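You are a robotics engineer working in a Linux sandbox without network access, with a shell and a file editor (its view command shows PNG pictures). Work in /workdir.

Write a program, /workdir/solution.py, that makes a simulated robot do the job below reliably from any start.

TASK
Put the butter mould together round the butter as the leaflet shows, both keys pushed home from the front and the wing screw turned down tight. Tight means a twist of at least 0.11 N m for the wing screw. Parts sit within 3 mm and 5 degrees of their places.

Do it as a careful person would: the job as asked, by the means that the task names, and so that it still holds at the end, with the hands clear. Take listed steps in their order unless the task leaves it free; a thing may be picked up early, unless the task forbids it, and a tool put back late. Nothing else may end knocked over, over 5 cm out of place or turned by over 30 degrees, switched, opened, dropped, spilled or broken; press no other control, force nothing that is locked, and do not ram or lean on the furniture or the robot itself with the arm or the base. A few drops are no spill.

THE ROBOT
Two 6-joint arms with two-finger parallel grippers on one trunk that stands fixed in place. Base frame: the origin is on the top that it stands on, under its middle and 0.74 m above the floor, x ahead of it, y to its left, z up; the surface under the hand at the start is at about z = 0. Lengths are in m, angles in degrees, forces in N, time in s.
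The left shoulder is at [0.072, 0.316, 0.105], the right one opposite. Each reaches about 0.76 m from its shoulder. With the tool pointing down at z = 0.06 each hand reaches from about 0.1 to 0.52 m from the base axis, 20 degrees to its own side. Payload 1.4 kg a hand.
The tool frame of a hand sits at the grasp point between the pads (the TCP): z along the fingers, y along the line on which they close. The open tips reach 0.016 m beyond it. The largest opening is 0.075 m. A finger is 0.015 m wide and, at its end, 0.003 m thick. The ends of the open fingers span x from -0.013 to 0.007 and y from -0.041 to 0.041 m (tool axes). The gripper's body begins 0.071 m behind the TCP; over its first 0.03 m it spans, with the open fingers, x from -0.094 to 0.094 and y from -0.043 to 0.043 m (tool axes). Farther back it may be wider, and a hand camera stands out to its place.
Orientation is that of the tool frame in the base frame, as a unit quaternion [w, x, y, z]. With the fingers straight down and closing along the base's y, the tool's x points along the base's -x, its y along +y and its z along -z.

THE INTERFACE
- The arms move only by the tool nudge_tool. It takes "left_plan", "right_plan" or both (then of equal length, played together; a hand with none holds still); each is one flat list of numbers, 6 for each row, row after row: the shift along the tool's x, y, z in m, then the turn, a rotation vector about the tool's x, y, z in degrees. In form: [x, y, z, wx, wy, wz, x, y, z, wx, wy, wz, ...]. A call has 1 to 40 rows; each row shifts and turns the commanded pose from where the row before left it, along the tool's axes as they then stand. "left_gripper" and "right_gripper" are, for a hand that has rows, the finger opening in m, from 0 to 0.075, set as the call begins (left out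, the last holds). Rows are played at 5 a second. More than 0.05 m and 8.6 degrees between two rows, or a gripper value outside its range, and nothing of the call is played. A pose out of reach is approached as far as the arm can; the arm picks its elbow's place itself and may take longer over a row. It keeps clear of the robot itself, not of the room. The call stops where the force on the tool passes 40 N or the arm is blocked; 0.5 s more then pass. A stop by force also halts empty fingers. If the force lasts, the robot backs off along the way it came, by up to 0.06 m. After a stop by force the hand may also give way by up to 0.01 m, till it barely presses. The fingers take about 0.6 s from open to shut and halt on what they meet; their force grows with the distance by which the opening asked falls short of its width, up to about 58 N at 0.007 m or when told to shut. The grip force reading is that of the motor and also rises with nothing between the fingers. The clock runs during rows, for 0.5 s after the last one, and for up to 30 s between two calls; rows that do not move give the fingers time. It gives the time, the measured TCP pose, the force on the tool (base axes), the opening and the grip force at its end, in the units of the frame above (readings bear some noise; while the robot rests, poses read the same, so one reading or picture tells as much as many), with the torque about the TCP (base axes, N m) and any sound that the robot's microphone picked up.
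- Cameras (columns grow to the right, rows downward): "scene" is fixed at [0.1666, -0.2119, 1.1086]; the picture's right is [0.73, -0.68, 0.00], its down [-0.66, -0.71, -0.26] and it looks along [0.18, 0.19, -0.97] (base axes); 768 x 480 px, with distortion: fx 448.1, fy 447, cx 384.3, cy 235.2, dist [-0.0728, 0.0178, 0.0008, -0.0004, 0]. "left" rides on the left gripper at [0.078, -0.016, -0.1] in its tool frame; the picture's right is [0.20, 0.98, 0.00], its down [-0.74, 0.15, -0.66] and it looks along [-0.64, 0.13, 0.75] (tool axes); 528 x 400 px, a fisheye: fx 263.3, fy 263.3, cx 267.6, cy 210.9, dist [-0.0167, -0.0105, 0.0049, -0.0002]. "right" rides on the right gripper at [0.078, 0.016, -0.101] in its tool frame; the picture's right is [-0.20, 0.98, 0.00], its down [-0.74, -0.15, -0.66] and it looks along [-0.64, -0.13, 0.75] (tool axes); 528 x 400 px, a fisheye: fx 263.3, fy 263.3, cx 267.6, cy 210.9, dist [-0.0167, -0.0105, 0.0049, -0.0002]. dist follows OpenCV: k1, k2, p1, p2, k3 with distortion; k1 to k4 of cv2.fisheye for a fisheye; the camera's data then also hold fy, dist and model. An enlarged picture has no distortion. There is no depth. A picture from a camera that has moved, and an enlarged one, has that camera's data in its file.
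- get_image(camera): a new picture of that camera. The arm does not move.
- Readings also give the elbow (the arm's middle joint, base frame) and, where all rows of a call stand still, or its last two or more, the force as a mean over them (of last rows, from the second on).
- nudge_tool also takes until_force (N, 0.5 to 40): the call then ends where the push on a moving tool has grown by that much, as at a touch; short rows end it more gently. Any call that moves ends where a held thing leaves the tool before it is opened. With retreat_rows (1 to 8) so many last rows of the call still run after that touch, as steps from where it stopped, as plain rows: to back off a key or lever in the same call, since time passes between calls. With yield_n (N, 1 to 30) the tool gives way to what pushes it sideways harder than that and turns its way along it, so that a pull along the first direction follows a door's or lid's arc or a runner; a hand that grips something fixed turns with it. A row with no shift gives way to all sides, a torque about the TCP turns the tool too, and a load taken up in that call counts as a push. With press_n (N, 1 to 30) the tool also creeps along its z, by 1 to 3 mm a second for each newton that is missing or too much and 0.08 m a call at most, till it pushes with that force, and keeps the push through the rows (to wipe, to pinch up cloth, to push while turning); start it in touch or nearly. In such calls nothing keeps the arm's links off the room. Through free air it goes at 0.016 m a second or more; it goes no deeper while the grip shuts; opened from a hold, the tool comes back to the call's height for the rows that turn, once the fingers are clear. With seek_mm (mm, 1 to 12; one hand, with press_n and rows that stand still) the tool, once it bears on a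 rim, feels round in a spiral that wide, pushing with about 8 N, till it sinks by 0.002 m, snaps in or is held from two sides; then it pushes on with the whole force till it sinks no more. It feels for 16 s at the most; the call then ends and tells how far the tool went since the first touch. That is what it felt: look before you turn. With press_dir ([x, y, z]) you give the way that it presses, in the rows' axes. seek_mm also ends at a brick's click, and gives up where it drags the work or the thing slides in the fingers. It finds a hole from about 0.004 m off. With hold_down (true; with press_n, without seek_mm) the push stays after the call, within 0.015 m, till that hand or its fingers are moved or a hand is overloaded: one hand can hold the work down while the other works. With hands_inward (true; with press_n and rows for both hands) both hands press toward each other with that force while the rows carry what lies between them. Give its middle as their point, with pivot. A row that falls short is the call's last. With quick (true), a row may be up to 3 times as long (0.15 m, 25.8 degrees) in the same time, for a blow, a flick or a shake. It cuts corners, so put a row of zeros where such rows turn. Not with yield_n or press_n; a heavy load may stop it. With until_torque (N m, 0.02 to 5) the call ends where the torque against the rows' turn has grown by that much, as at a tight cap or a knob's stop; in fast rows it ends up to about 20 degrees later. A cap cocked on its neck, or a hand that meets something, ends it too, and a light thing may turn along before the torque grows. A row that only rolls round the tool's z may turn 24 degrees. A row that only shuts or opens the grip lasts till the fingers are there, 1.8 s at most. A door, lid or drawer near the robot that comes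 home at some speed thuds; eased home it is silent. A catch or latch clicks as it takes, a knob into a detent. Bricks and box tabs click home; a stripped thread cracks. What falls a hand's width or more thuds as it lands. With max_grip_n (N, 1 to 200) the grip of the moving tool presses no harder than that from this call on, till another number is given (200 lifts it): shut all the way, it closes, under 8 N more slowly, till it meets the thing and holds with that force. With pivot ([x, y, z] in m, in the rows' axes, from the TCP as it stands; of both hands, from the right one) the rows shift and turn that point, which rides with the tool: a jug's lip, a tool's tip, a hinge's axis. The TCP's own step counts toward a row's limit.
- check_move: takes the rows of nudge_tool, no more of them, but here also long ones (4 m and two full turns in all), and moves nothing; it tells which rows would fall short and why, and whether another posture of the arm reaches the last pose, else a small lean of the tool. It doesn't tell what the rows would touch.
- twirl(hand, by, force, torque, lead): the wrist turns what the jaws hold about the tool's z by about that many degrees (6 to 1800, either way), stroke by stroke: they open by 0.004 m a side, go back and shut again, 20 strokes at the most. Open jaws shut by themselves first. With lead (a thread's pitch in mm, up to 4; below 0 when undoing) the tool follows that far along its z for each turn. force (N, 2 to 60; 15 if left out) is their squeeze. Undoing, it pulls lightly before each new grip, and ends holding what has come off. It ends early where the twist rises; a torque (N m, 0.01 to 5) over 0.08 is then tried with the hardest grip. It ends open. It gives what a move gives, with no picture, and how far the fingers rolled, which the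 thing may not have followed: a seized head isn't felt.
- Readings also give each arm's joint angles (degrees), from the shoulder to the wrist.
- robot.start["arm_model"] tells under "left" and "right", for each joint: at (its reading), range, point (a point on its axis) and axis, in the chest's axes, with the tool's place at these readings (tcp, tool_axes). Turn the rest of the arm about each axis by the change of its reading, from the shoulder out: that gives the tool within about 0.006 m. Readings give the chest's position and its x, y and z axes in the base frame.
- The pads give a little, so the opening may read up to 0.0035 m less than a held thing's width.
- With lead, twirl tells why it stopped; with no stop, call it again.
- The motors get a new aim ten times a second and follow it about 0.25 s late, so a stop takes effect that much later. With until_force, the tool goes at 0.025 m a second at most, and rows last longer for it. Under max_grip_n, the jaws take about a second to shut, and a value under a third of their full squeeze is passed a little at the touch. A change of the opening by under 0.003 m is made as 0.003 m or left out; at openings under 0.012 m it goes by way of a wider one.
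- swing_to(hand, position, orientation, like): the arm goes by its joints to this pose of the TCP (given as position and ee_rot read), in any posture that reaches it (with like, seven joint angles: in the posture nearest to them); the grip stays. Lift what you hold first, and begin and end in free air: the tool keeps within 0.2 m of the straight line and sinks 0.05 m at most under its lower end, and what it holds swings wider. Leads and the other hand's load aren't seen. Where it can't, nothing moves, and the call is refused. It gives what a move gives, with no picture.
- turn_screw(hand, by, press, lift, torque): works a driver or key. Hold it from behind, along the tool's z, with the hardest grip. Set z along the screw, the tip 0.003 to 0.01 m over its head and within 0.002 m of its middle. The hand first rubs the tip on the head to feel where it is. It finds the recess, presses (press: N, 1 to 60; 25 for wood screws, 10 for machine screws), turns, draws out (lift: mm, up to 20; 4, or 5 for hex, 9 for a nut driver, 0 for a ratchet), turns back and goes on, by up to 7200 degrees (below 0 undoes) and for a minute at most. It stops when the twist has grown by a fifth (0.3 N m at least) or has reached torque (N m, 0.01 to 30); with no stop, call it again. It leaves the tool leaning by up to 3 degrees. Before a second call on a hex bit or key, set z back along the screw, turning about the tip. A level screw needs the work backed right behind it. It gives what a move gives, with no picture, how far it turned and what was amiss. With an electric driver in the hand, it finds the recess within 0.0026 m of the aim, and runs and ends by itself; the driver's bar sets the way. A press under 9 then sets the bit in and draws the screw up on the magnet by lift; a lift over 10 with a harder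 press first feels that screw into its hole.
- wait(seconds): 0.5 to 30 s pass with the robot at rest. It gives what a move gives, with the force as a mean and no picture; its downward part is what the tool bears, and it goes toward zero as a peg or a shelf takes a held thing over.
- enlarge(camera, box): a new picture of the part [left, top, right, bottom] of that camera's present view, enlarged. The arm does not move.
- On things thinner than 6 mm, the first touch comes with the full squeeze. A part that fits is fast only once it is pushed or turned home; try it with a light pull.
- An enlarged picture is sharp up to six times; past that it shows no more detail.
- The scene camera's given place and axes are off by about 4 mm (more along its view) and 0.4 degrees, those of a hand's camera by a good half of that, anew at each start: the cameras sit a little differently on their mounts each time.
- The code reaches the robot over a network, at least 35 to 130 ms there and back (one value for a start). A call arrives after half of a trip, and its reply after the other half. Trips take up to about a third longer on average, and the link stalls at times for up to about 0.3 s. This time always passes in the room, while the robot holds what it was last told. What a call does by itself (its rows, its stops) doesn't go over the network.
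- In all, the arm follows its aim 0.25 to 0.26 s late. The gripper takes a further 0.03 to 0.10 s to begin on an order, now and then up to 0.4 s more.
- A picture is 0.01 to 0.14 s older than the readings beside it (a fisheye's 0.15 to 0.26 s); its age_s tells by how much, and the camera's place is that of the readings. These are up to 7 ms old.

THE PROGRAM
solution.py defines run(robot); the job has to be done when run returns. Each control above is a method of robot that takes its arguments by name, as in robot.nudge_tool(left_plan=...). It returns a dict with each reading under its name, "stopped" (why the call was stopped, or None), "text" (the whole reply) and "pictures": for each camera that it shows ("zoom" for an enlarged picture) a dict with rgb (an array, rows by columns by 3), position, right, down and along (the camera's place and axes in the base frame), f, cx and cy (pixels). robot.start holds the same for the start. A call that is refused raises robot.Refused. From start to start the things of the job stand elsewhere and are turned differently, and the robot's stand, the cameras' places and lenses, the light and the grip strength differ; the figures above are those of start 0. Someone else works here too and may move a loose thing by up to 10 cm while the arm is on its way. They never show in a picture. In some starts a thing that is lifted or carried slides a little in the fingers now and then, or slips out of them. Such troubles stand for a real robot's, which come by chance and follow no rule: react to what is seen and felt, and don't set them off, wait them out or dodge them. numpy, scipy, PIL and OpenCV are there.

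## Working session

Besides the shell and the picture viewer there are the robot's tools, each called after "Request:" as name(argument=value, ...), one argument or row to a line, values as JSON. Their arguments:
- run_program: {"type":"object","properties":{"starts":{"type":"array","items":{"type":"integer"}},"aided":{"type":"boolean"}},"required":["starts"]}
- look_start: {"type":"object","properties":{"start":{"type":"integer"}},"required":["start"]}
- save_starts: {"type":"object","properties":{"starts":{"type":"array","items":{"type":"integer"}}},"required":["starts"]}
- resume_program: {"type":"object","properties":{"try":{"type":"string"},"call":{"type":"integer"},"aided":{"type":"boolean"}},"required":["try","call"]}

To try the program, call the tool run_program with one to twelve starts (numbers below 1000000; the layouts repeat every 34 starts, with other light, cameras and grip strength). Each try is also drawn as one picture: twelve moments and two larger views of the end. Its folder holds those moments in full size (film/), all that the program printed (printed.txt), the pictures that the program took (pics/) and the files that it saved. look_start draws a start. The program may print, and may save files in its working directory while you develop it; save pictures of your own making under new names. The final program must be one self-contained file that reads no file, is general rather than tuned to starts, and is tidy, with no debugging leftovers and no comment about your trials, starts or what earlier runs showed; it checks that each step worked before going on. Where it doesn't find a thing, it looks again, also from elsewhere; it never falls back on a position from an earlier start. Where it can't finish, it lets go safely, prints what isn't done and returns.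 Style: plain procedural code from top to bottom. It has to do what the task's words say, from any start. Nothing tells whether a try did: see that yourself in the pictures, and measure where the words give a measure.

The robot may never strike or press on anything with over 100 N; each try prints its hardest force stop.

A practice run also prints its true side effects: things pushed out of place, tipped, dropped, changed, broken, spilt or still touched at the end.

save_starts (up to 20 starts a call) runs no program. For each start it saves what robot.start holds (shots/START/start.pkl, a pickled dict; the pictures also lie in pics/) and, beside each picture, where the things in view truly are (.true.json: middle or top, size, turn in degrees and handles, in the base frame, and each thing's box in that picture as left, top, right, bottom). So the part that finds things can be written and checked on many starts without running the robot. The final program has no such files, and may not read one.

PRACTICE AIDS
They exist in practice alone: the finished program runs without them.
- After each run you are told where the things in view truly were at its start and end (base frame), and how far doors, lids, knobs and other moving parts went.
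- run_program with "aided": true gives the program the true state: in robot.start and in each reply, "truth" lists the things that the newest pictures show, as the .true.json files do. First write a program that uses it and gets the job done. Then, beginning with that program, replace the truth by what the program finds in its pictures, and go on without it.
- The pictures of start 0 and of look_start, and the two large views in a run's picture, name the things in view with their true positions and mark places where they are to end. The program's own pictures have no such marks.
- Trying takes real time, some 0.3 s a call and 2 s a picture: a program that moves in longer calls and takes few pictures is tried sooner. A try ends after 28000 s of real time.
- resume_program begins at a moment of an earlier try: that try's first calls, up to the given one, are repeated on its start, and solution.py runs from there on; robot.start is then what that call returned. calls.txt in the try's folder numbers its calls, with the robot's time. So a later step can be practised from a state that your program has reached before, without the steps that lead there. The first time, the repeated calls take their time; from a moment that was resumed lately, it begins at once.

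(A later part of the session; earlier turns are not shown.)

View /workdir/w/a.png

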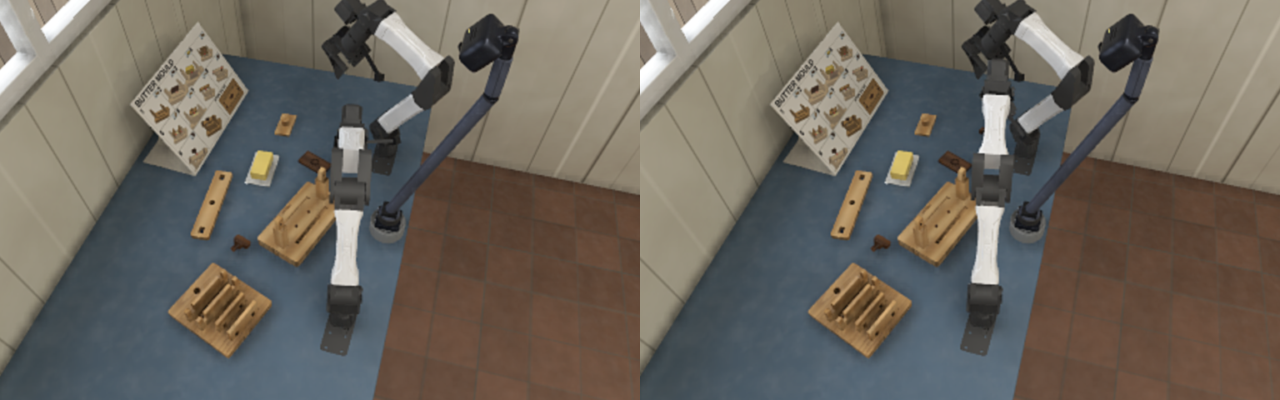

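```bash
cd /workdir && wc -l s/* && cat mk
```

```text
   133 s/a_geo.py
   167 s/b_shapes.py
   229 s/c_vision.py
   128 s/d_find.py
   138 s/e_clear.py
   226 s/f_arm.py
   150 s/g_survey.py
   157 s/h_look.py
   266 s/i_plan.py
   392 s/j_moves.py
   102 s/k_recover.py
    42 s/y_run.py
   106 s/z_log.py
  2236 total
#!/bin/sh
cd /workdir; cat s/[a-y]_*.py > solution.py; [ "$1" = final ] || cat s/z_log.py >> solution.py
if [ "$1" = resume ]; then echo "_RESUME = ('/workdir/runs/$2/marks.pkl', '$3')" >> solution.py; [ -n "$4" ] && cat $4 >> solution.py; python3 -c "import pickle; print('call', pickle.load(open('runs/$2/marks.pkl','rb'))[0]['$3'][0])"; fi
python3 -m pyflakes solution.py 2>/dev/null; python3 -m py_compile solution.py
```

```bash
cd /workdir && cat s/a_geo.py s/b_shapes.py s/e_clear.py
```

```text
import cv2
import numpy as np
from scipy.optimize import least_squares
from scipy.sparse import coo_matrix
from scipy.sparse.csgraph import dijkstra
from scipy.spatial.transform import Rotation

DEG = np.pi / 180
MM = 0.001


# ---------------------------------------------------------------- poses (4 x 4 matrices, or stacks of them)

def shift(x=0.0, y=0.0, z=0.0):
    T = np.zeros(np.broadcast(x, y, z).shape + (4, 4)) + np.eye(4)
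    T[..., 0, 3], T[..., 1, 3], T[..., 2, 3] = x, y, z
    return T


def turn(axis, angle):
    i, j = {'x': (1, 2), 'y': (2, 0), 'z': (0, 1)}[axis]
    c, s = np.cos(angle), np.sin(angle)
    T = np.zeros(np.shape(angle) + (4, 4)) + np.eye(4)
    T[..., i, i], T[..., i, j], T[..., j, i], T[..., j, j] = c, -s, s, c
    return T


def flat(x, y, yaw):
    return shift(x, y) @ turn('z', yaw)


def skew(v):
    return np.array([[0, -v[2], v[1]], [v[2], 0, -v[0]], [-v[1], v[0], 0]])


def screw_motion(twist):
    """The pose that a twist (three shifts, three turns) leads to."""
    angle, W = max(norm(twist[3:]), 1e-6), skew(twist[3:])
    a, b, c = np.sin(angle) / angle, (1 - np.cos(angle)) / angle**2, (angle - np.sin(angle)) / angle**3
    T = shift(*(np.eye(3) + b * W + c * W @ W) @ twist[:3])
    T[:3, :3] += a * W + b * W @ W
    return T


def step_of(T):
    """The shift and the rotation vector of a pose."""
    return np.r_[T[:3, 3], Rotation.from_matrix(T[:3, :3]).as_rotvec()]


def inv(T):
    return np.linalg.inv(T)


def apply(T, points):
    return points @ np.swapaxes(T[..., :3, :3], -1, -2) + (T[..., None, :3, 3] if T.ndim > 2 else T[:3, 3])


def norm(v):
    return np.linalg.norm(v, axis=-1)


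def unit(v):
    return np.asarray(v, float) / (norm(v)[..., None] + 1e-12)


def yaw_of(T):
    return np.arctan2(T[..., 1, 0], T[..., 0, 0])


def level(pose):
    return flat(pose[0, 3], pose[1, 3], yaw_of(pose))


def wrap(angle):
    return (angle + np.pi) % (2 * np.pi) - np.pi


def grid(*axes):
    return [a.ravel() for a in np.meshgrid(*axes, indexing='ij')]


# ---------------------------------------------------------------- the arms' kinematics

SIDE = {'left': 1.0, 'right': -1.0}
OTHER = {'left': 'right', 'right': 'left'}
ROOT = {hand: np.array([0.06, 0.3 * side, 0.105]) for hand, side in SIDE.items()}
LOW = np.array([-140, -86, -68, -88, -88, -118]) * DEG
HIGH = np.array([140, 116, 85, 88, 88, 118]) * DEG
FLANGE = shift(0.1663, 0, -0.044) @ turn('y', np.pi / 2)


def links(hand, q):
    """The frames of the six joints and, last, of the tool."""
    q = np.moveaxis(q, -1, 0)
    frames = [shift(*ROOT[hand]) @ turn('z', q[0])]
    for step, axis, angle in (((0.02, 0, 0), 'y', q[1]), ((0, 0, 0.264), 'y', q[2]), ((0.245, 0, 0.06), 'y', q[3]),
                              ((0.074, 0, 0), 'z', -q[4]), ((0, 0, 0), 'x', q[5])):
        frames.append(frames[-1] @ shift(*step) @ turn(axis, angle))
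    return frames + [frames[-1] @ FLANGE]


def forward(hand, q):
    return links(hand, q)[-1]


def joints_for(hand, T):
    """The joint angles for a pose of the tool, not minding their ranges; nan where it is too far."""
    x, y, z = T[..., :3, 0], T[..., :3, 1], T[..., :3, 2]
    wrist = T[..., :3, 3] - 0.1663 * z - 0.044 * x - ROOT[hand]
    q1 = np.arctan2(wrist[..., 1], wrist[..., 0])
    c, s = np.cos(q1), np.sin(q1)
    pitch = np.arctan2(-z[..., 2], z[..., 0] * c + z[..., 1] * s)
    q5 = np.arcsin(np.clip(z[..., 0] * s - z[..., 1] * c, -1, 1))
    up = np.stack([c * np.sin(pitch), s * np.sin(pitch), np.cos(pitch)], -1)
    q6 = np.arctan2((y * up).sum(-1), -(x * up).sum(-1))
    out, high = norm(wrist[..., :2]) - 0.02 - 0.074 * np.cos(pitch), wrist[..., 2] + 0.074 * np.sin(pitch)
    a, b, d = 0.264, np.hypot(0.245, 0.06), np.hypot(out, high)
    d = np.where((d > 0.1) & (d < a + b - 0.0001), d, np.nan)
    q2 = np.arctan2(out, high) - np.arccos((a * a + d * d - b * b) / (2 * a * d))
    q3 = np.arccos((d * d - a * a - b * b) / (2 * a * b)) - np.arctan2(0.245, 0.06)
    return np.stack([q1, q2, q3, pitch - q2 - q3, q5, q6], -1)


def leeway(q):
    """How far the joints are from the nearest end of their ranges."""
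    return np.nan_to_num(np.minimum(q - LOW, HIGH - q).min(-1), nan=-1.0)


def joint_twists(hand, q):
    """The twist of each joint in the base frame, as columns."""
    frames = links(hand, q)[:6]
    axes = np.array([sign * F[:3, k] for F, k, sign in zip(frames, (2, 1, 1, 1, 2, 0), (1, 1, 1, 1, -1, 1))])
    return np.c_[np.cross([F[:3, 3] for F in frames], axes), axes].T


# ---------------------------------------------------------------- the things' shapes, made of prisms (sizes in mm)

PRISM_AXES = {'z': np.eye(3), 'y': np.array([[1, 0, 0], [0, 0, -1], [0, 1, 0.0]]), 'x': np.array([[0, 0, 1], [1, 0, 0], [0, 1, 0.0]])}


def rect(width, height, radius=0.0, at=(0, 0)):
    points = []
    for quarter, (i, j) in enumerate(((1, 1), (-1, 1), (-1, -1), (1, -1))):
        for a in (quarter + (np.linspace(0, 1, 5) if radius else np.zeros(1))) * np.pi / 2:
            points.append((i * (width / 2 - radius) + radius * np.cos(a), j * (height / 2 - radius) + radius * np.sin(a)))
    return np.add(points, at)


def disc(radius, at=(0, 0), corners=24):
    a = np.arange(corners) * 2 * np.pi / corners
    return radius * np.c_[np.cos(a), np.sin(a)] + at


def mirrored(half):
    return np.vstack([half, np.array(half)[::-1] * (-1, 1)])


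def prism(outline, low, high, axis='z', holes=(), bevel=0.0):
    loops = [np.array(outline) * MM] + [np.array(hole)[::-1] * MM for hole in holes]
    a, R = np.vstack(loops), PRISM_AXES[axis]
    corners = np.vstack([np.c_[loops[0], np.full(len(loops[0]), z * MM)] for z in (low, high)]) @ R.T
    return dict(R=R, loops=loops, a=a, b=np.vstack([np.roll(loop, -1, 0) for loop in loops]), bevel=bevel * MM,
                low=np.append(a.min(0), low * MM), high=np.append(a.max(0), high * MM), corners=corners)


def placed(prisms, T):
    """The prisms, taken to this pose."""
    found = []
    for pr in prisms:
        R = T[:3, :3] @ pr['R']
        at = T[:3, 3] @ R
        found.append(dict(pr, R=R, loops=[loop + at[:2] for loop in pr['loops']], a=pr['a'] + at[:2], b=pr['b'] + at[:2],
                          low=pr['low'] + at, high=pr['high'] + at, corners=apply(T, pr['corners'])))
    return found


def in_outline(pr, xy):
    a, b, y = pr['a'], pr['b'], xy[:, 1:2]
    crossing = a[:, 0] + (y - a[:, 1]) * (b[:, 0] - a[:, 0]) / (b[:, 1] - a[:, 1] + 1e-15)
    return (((a[:, 1] > y) != (b[:, 1] > y)) & (xy[:, :1] < crossing)).sum(1) % 2 == 1


def inside(prisms, points):
    hit = np.zeros(len(points), bool)
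    for pr in prisms:
        local = points @ pr['R']
        i = np.flatnonzero(np.all((local > pr['low']) & (local < pr['high']), 1) & ~hit)
        hit[i] = in_outline(pr, local[i, :2])
    return hit


def hidden(prisms, points, eye):
    """Whether the prisms block the sight from each point to the eye."""
    hit = np.zeros(len(points), bool)
    for pr in prisms:
        local, ray = points @ pr['R'], (eye - points) @ pr['R'] + 1e-12
        t0, t1 = (pr['low'] - local) / ray, (pr['high'] - local) / ray
        near, far = np.maximum(np.minimum(t0, t1).max(1), 0), np.minimum(np.maximum(t0, t1).min(1), 1)
        i = np.flatnonzero((near < far) & ~hit)
        if len(i):
            p, v = local[i, :2] + ray[i, :2] * near[i, None], ray[i, :2] * (far - near)[i, None]
            e, w = pr['b'] - pr['a'], pr['a'] - p[:, None]
            det = v[:, :1] * e[:, 1] - v[:, 1:] * e[:, 0] + 1e-18
            s, u = (w[..., 0] * e[:, 1] - w[..., 1] * e[:, 0]) / det, (w[..., 0] * v[:, 1:] - w[..., 1] * v[:, :1]) / det
            hit[i] = ((s > 0) & (s < 1) & (u >= 0) & (u <= 1)).any(1) | in_outline(pr, p + v / 2)
    return hit


def edge_samples(prisms, spacing):
    """Points along the body's edges, with their direction and the normals of the two faces that meet there."""
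    rows, up = [], np.array([0, 0, 1.0])
    for pr in prisms:
        low, high = up * pr['low'][2], up * pr['high'][2]
        for k, loop in enumerate(pr['loops']):
            corners = np.c_[loop, np.zeros(len(loop))]
            normals = unit(np.cross(np.roll(corners, -1, 0) - corners, up))
            bevel = 0 if k else pr['bevel']
            for a, b, n, before in zip(corners, np.roll(corners, -1, 0), normals, np.roll(normals, 1, 0)):
                for p, q, n1, n2, r in ((a + low, b + low, n, -up, bevel), (a + high, b + high, n, up, bevel),
                                        (a + low, a + high, before, n, bevel * (np.cross(before, n)[2] > 0))):
                    count = max(1, int(norm(q - p) / spacing))
                    along = p + (q - p) * (np.arange(count)[:, None] + 0.5) / count
                    rest = np.r_[pr['R'] @ unit(q - p), pr['R'] @ n1, pr['R'] @ n2, r, n1 @ n2 > 0.86]
                    rows.append(np.c_[along @ pr['R'].T, np.tile(rest, (count, 1))])
    E = np.vstack(rows)
    round_edge = [E[:, 6:9] * np.cos(a) + np.cross(E[:, 3:6], E[:, 6:9]) * np.sin(a) for a in (np.arange(16) + 0.5) * np.pi / 8]
    solid = np.array([inside(prisms, E[:, :3] + 0.3 * MM * r) for r in round_edge])
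    filled, outward = solid.sum(0), unit(-sum(r * s[:, None] for r, s in zip(round_edge, solid)))
    keep = (filled < 15) & ((filled != 8) | (E[:, 13] > 0))
    E, filled = E[keep], filled[keep]
    return dict(points=E[:, :3], along=E[:, 3:6], n1=E[:, 6:9], n2=E[:, 9:12], bevel=E[:, 12] * (filled <= 8), smooth=E[:, 13] > 0, outward=outward[keep])


def wire(corners):
    """Edge samples along a line, such as a printed one or an outline that is always seen from the same side."""
    corners = np.array(corners) * MM
    points = np.vstack([np.linspace(a, b, int(norm(b - a) / (0.5 * MM)), endpoint=False) for a, b in zip(corners, corners[1:])])
    normals = np.tile((0, 0, 1.0), (len(points), 1))
    return dict(points=points, along=unit(np.diff(points, axis=0, append=corners[-1:])), n1=normals, n2=normals, outward=normals,
                bevel=np.zeros(len(points)), smooth=np.zeros(len(points), bool))


def shape(colour, prisms, spacing=1.5 * MM, printed=()):
    """A body, with the outlines of what is printed on its top; these count only in close pictures."""
    corners = np.vstack([pr['corners'] for pr in prisms])
    low, high = corners.min(0), corners.max(0)
    body = np.random.default_rng(0).uniform(low + MM, high - MM, (1500, 3))
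    lines = [edge_samples(prisms, spacing)] + [wire([(x, y, high[2] / MM) for x, y in np.vstack([loop, loop[0]])]) for loop in printed]
    edges = {key: np.concatenate([line[key] for line in lines]) for key in lines[0]}
    return dict(edges, printed=np.arange(len(edges['points'])) >= len(lines[0]['points']), colour=colour, prisms=prisms, corners=corners,
                low=low, high=high, body=body[inside(prisms, body)][:48])


def base_prisms():
    grooves = [rect(151.3, 11.16, at=(0, y)) for y in (-32.03, 32.03)]
    prisms = [prism(rect(250, 140, 8.3), 0, 23.3, bevel=3.3), prism(rect(250, 140, 8.3), 23.3, 31.9, holes=grooves)]
    for side in (-1, 1):
        tenon = mirrored([(10, 115.9), (10, 153.1), (7.8, 156.5)]) + (100 * side, 0)
        prisms += [prism(rect(23.9, 31.7, at=(100 * side, 0)), 31.9, 115.9, bevel=0.7),
                   prism(tenon, -6.95, 6.95, 'y', [rect(8.4, 11.5, at=(100 * side, 137.65))], 0.7),
                   prism(disc(3.9, (30 * side, 0), 16), 31.9, 37.5), prism(disc(2.4, (30 * side, 0), 16), 37.5, 39.4)]
    return prisms


BOARDS = {kind: [prism(mirrored(half), -5, 5, 'y', bevel=0.55)] for kind, half in (
    ('side', [(75, 0), (75, 64), (62.6, 64), (60.8, 60.8), (60.8, 35.5), (49.3, 35.5), (49.3, 60.8), (47.5, 64)]),
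    ('end', [(24.6, 0), (26.4, 3.2), (26.4, 28.75), (37.7, 28.75), (37.7, 3.2), (39.5, 0), (52, 0), (52, 56)]))}
RACK_SLOTS = (('end', -81.4, 107.2), ('end', -41.4, 107.2), ('side', -1.3, 153.4), ('side', 38.7, 153.4))
RACK = [prism(rect(180, 207, 6.1), 0, 5, bevel=1.5),
        prism(rect(180, 207, 6.1), 5, 18.9, holes=[rect(length, 12.65, at=(0, y)) for _, y, length in RACK_SLOTS], bevel=0.2)]
SHAPES = {
    'base': shape('wood', base_prisms()),
    'bar': shape('wood', [prism(rect(248, 54, 6.5), 0, 16, holes=[rect(21.25, 15.17, at=(x, 0)) for x in (-100, 100)] + [disc(8.6)], bevel=0.5)]),
    'side': shape('wood', BOARDS['side']),
    'end': shape('wood', BOARDS['end']),
    'key': shape('walnut', [prism(rect(14, 20, at=(0, -16.5)), 0, 18, bevel=2.4), prism(mirrored([(3.45, -6.5), (3.45, 18.5), (1.85, 26.5)]), 0, 9, bevel=0.5)], MM),
    'press': shape('wood', [prism(rect(98, 52), 0, 10.1, bevel=1), prism(disc(12.9), 10.1, 34, bevel=1)]),
    'pattern': shape('walnut', [prism(rect(98, 52), 0, 12, bevel=1)], printed=[rect(90.4, 45.1), rect(87.6, 42.4)] + [disc(3.95, at, 16) for at in disc(11.5, corners=8)]),
    'butter': shape('butter', [prism(rect(95.6, 50.8), 0, 32.2, bevel=3.2)]),
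    'screw': shape('walnut', [prism(rect(50, 24, 7.2, (0, 42)), -7, 7, 'y', bevel=1.6), prism(disc(13), 21.7, 30), prism(disc(7.6), 0, 21.7)], MM),
    'slab': shape('white', [prism(rect(130, 80), 0, 5, bevel=1)]),
    'rack': shape('wood', RACK),
    'full rack': shape('wood', RACK + [placed(BOARDS[kind], shift(0, y * MM, 5 * MM))[0] for kind, y, _ in RACK_SLOTS]),
    'leaflet': shape('white', [prism([(-96.5, 0), (-85, 0), (53, 263), (50, 265)], -210, 210, 'x')], 5 * MM),
}


FINGER = dict(wire([(6.3, 17.2, -35.2), (6.2, 7.2, -11.2), (6.2, 2.3, 16.1), (5.2, 0, 15.8), (-5.2, 0, 15.8), (-17, 0, 2.7), (-30.2, 0, -16.2)]),
              colour='robot', printed=np.False_)


def gripper_prisms(gap):
    """The fingers and the gripper's body in the tool frame, a little large: they hide things from the hand's camera."""
    half = gap / MM / 2 - 0.5
    prisms = [prism(rect(104, 24, at=(-43, -78)), -46, 46, 'y')]
    for side in (-1, 1):
        wedge = np.array([(half, 17), (half, -70), (half + 25, -70), (half + 25, -48), (half + 9, -11), (half + 4, 17)]) * (side, 1)
        prisms += [prism(wedge[::side], -5, 7.5, 'x'),
                   prism([(7, 17), (-6, 17), (-18, 3), (-52, -35), (-96, -51), (-96, -70), (7, -70)], *sorted((side * half, side * (half + 4))), 'y')]
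    return prisms


# ---------------------------------------------------------------- keeping clear of things

def row_of(a, b, count, radius):
    return np.c_[np.linspace(a, b, count), np.full(count, radius)] * MM


def gripper_balls(hand, gap):
    """The gripper as balls (x, y, z, radius) in the tool frame."""
    x, y = grid(np.linspace(-85, -2, 6), np.linspace(-34, 34, 5))
    balls = [np.c_[x, y, np.full(30, -78), np.full(30, 11)] * MM, row_of((-44, 0, -110), (-44, 0, -190), 4, 31),
             row_of((0, 0, -113), (70, -15 * SIDE[hand], -113), 5, 10), row_of((86, -18 * SIDE[hand], -108), (92, -18 * SIDE[hand], -114), 2, 17)]
    fin = np.array([(5, 16), (-5, 16), (-17, 3), (-26, -10), (-37, -24), (-50, -37), (-70, -47), (-94, -53), (-94, -68), (-40, -60), (11, -62), (9, -45),
                    (7, -30), (7, -15), (7, 0), (6, 8), (-11, 9), (-21, -4), (-31, -17), (-60, -42), (-82, -50), (-10, -15), (-15, -35)])
    thick = np.interp(fin[:, 1], (-50, -11, 16), (23, 7.2, 2.5))
    for y in (gap / MM / 2 + 0 * thick, gap / MM / 2 + thick):
        balls += [np.c_[fin[:, 0], side * y, fin[:, 1], np.where(fin[:, 1] > 10, -3, 0)] * MM for side in (-1, 1)]
    return np.vstack(balls)


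ARM_BALLS = {1: row_of((0, 0, 130), (0, 0, 264), 3, 45), 2: row_of((0, 0, 60), (245, 0, 60), 6, 42),
             3: np.vstack([row_of((0, 0, 0), (74, 0, 0), 3, 42), row_of((74, 0, 45), (74, 0, 60), 2, 32)])}


def walls_of(pr):
    """Six planes (normal, offset) that enclose a prism."""
    loop = pr['loops'][0]
    if len(loop) != 4:
        loop = rect(*(pr['high'] - pr['low'])[:2], at=(pr['high'] + pr['low'])[:2] / 2)
    normals = unit((np.roll(loop, -1, 0) - loop)[:, ::-1] * (1, -1))
    planes = np.vstack([np.c_[normals, np.zeros(4), -(normals * loop).sum(1)], (0, 0, 1, -pr['high'][2]), (0, 0, -1, pr['low'][2])])
    return np.c_[planes[:, :3] @ pr['R'].T, planes[:, 3]]


WALLS = {kind: np.array([walls_of(pr) for pr in body['prisms']]) for kind, body in SHAPES.items()}
WALLS['butter'] = np.array([walls_of(prism(rect(95, 50), 0, 35.5))])
FIXTURES = np.array([walls_of(prism(rect(200, 110, at=(-50, 0)), 0, 900))] +
                    [walls_of(prism(rect(*size, at=root[:2] / MM), 0, height)) for root in ROOT.values() for size, height in (((80, 80), 140), ((80, 204), 12))])


def obstacles(scene):
    return np.concatenate([FIXTURES] + [WALLS[thing['kind']] @ inv(thing['pose']) for thing in scene])


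def distance(walls, points):
    """How far each point is from the nearest obstacle, up to 8 cm."""
    flat_points = np.float32(points.reshape(-1, 3))
    low, high = flat_points.min(0, initial=9), flat_points.max(0, initial=-9)
    near = (walls[..., :3] @ (low + high) / 2 - np.abs(walls[..., :3]) @ (high - low) / 2 + walls[..., 3]).max(1) < 0.08
    found = np.full(len(flat_points), 0.08, np.float32)
    for planes in np.float32(walls[near]):
        beyond = planes[:, :3] @ flat_points.T + planes[:, 3:]
        found = np.minimum(found, np.minimum(beyond.max(0), 0) + np.sqrt((np.maximum(beyond, 0)**2).sum(0)))
    return found.reshape(points.shape[:-1])


def load_balls(kind, held):
    points = SHAPES[kind]['points']
    points = points[::len(points) // 70 + 1]
    return np.c_[apply(held, points), np.zeros(len(points))]


def arm_walls(hand, q):
    """An arm as an obstacle for the other one."""
    frames = links(hand, q)
    boxes = ((1, rect(90, 90), 0, 310), (2, rect(400, 90, at=(160, 0)), -30, 105), (6, rect(205, 130, at=(5, 0)), -200, 16))
    return np.array([walls_of(prism(*box)) @ inv(frames[k]) for k, *box in boxes])


def clearance(hand, q, balls, walls, floor=0.0):
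    """For each posture, how far the arm and these balls of its tool keep from the obstacles and from this height."""
    frames = links(hand, q)
    points = np.concatenate([apply(frames[6], balls[:, :3])] + [apply(frames[k], b[:, :3]) for k, b in ARM_BALLS.items()], -2)
    radii = np.concatenate([balls[:, 3]] + [b[:, 3] for b in ARM_BALLS.values()])
    spare = np.minimum(distance(walls, points), points[..., 2] - floor) - radii
    upper_arm = apply(inv(frames[1]), points[..., :len(balls), :])
    upper_arm[..., 2] -= np.clip(upper_arm[..., 2], 0, 0.264)
    return np.minimum(spare.min(-1), (norm(upper_arm) - balls[:, 3]).min(-1) - 0.062)


# ---------------------------------------------------------------- grips, and where the parts belong

def grips_at(points, tilts, yaws=(0, 180), leans=(0,)):
    """Poses of the tool in a part's frame: from above, turned, tilted about the closing line (plus: camera up), leaning sideways."""
    i, tilt, yaw, lean = grid(np.arange(len(points)), *(np.array(angles) * DEG for angles in (tilts, yaws, leans)))
    at = np.array(points)[i] * MM
    return turn('z', yaw) @ shift(at[:, 0], 0, at[:, 1]) @ turn('x', lean) @ turn('y', -tilt) @ turn('x', np.pi)


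def part_type(width, opening, force, *ranked):
    """Grips come with a cost; those that cost 1 or more lean or lie off the middle, and only serve to bring a part within better reach."""
    grips, costs = np.concatenate([grips for _, grips in ranked]), np.concatenate([np.full(len(grips), cost) for cost, grips in ranked])
    awkward = costs + 0.8 * np.arccos(np.clip(-grips[:, 2, 2], -1, 1))
    return dict(width=width * MM, opening=opening * MM, force=force, grips=grips, final=costs < 1, awkward=awkward)


TILTS, FEW_TILTS = (0, 8, -8, 16, -16, 25, -25, 35, -35), (0, -18, -35)
PARTS = {
    'pattern': part_type(52, 75, 200, (0, grips_at([(0, 18)], TILTS)), (0.35, grips_at([(35, 20)], (15, 17))), (1, grips_at([(0, 20)], FEW_TILTS, leans=(5, -5)))),
    'butter': part_type(50, 72, 5, (0, grips_at([(0, 23)], TILTS)), (0.15, grips_at([(0, 28)], TILTS)), (0.3, grips_at([(9, 32), (13, 31)], (0, -3))),
                        (1, grips_at([(0, 28)], FEW_TILTS, leans=(7, -7)))),
    'side': part_type(10, 28, 200, (0, grips_at([(68, 56)], TILTS)), (0.9, grips_at([(0, 68), (12, 68)], TILTS))),
    'end': part_type(10, 28, 200, (0, grips_at([(0, 51)], TILTS)), (0.1, grips_at([(10, 51)], TILTS)), (0.5, grips_at([(0, 58), (10, 58)], TILTS))),
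    'press': part_type(25.8, 46, 200, (0, grips_at([(0, 29)], TILTS, range(0, 360, 45))), (0.3, grips_at([(0, 33)], TILTS, range(0, 360, 45)))),
    'bar': part_type(54, 75, 200, (0, grips_at([(0, 18)], TILTS)), (1, grips_at([(0, 22)], FEW_TILTS, leans=(7, -7))),
                     (1, grips_at([(45, 18), (-45, 18)], FEW_TILTS)), (1.3, grips_at([(80, 18), (-80, 18)], FEW_TILTS))),
    'key': part_type(14, 36, 200, (0, shift(y=-0.025) @ grips_at([(0, 19.5)], (-27, -33, -38), (-90,))), (0, shift(y=-0.018) @ grips_at([(0, 19)], (0, 15, -15, -30), (90, -90))),
                     (1, shift(y=-0.018) @ grips_at([(0, 22)], FEW_TILTS, (90, -90), (12, -12)))),
    'screw': part_type(50, 72, 200, (0, grips_at([(0, 36)], TILTS, (90, -90))),
                       (0, shift(z=0.042) @ grips_at([(0, 0)], (72, -72, 82, -82, 93, -93, 105, -105), (90, -90)) @ shift(z=-0.01))),
}


def step(name, kind, place, hover, near, let_go, within, beside=0, bear=0):
    """A part's place on the base, with two stations on the way there and the least and most height at which it is let go (mm).

    Within tells for these two heights how far off the part may be seen if it has not caught on the way. A part that hides its
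    place is aimed from beside it; one that slides in level bears down on its way."""
    turns = {'key': [0], 'screw': range(0, 360, 30)}.get(kind, [0, 180])
    return dict(name=name, kind=kind, places=flat(place[0] * MM, place[1] * MM, (place[3] + np.array(turns)) * DEG) @ shift(z=place[2] * MM),
                hover=np.array(hover) * MM, near=np.array(near) * MM, let_go=np.array(let_go) * MM, within=np.array(within) * MM,
                beside=beside * MM, bear=bear * MM)


STEPS = (
    step('pattern block', 'pattern', (0, 0, 31.9, 0), (0, 0, 30), (0, 0, 10.5), (-1, 0), (3.2, 3.2)),
    step('butter', 'butter', (0, 0, 43.9, 0), (0, 0, 25), (0, 0, 4), (-1.5, -1.5), (3, 3)),
    step('back side', 'side', (0, 32.03, 23.3, 0), (0, 10, 66), (0, 0, 12), (1, 4.5), (4.8, 6.5)),
    step('front side', 'side', (0, -32.03, 23.3, 0), (0, -10, 66), (0, 0, 12), (1, 4.5), (4.8, 6.5)),
    step('first end board', 'end', (55.05, 0, 31.9, 90), (0, 0, 72), (0, 0, 59), (3, 16), (8, 21)),
    step('second end board', 'end', (-55.05, 0, 31.9, 90), (0, 0, 72), (0, 0, 59), (3, 16), (8, 21)),
    step('pressing block', 'press', (0, 0, 75.9, 0), (0, 0, 32), (0, 0, 16), (0, 3), (4, 7)),
    step('bridge bar', 'bar', (0, 0, 115.9, 0), (0, 0, 62), (0, 0, 47), (-1, 2), (5, 7), beside=45),
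    step('first key', 'key', (100, -0.45, 131.9, 0), (0, -56, 18), (0, -45, 3), (-7, -7), (2.5, 2.5), bear=4),
    step('second key', 'key', (-100, -0.45, 131.9, 0), (0, -56, 18), (0, -45, 3), (-7, -7), (2.5, 2.5), bear=4),
    step('wing screw', 'screw', (0, 0, 122.5, 0), (0, 0, 28), (0, 0, 13.5), (-2, -2), (5.5, 5.5)),
)
```

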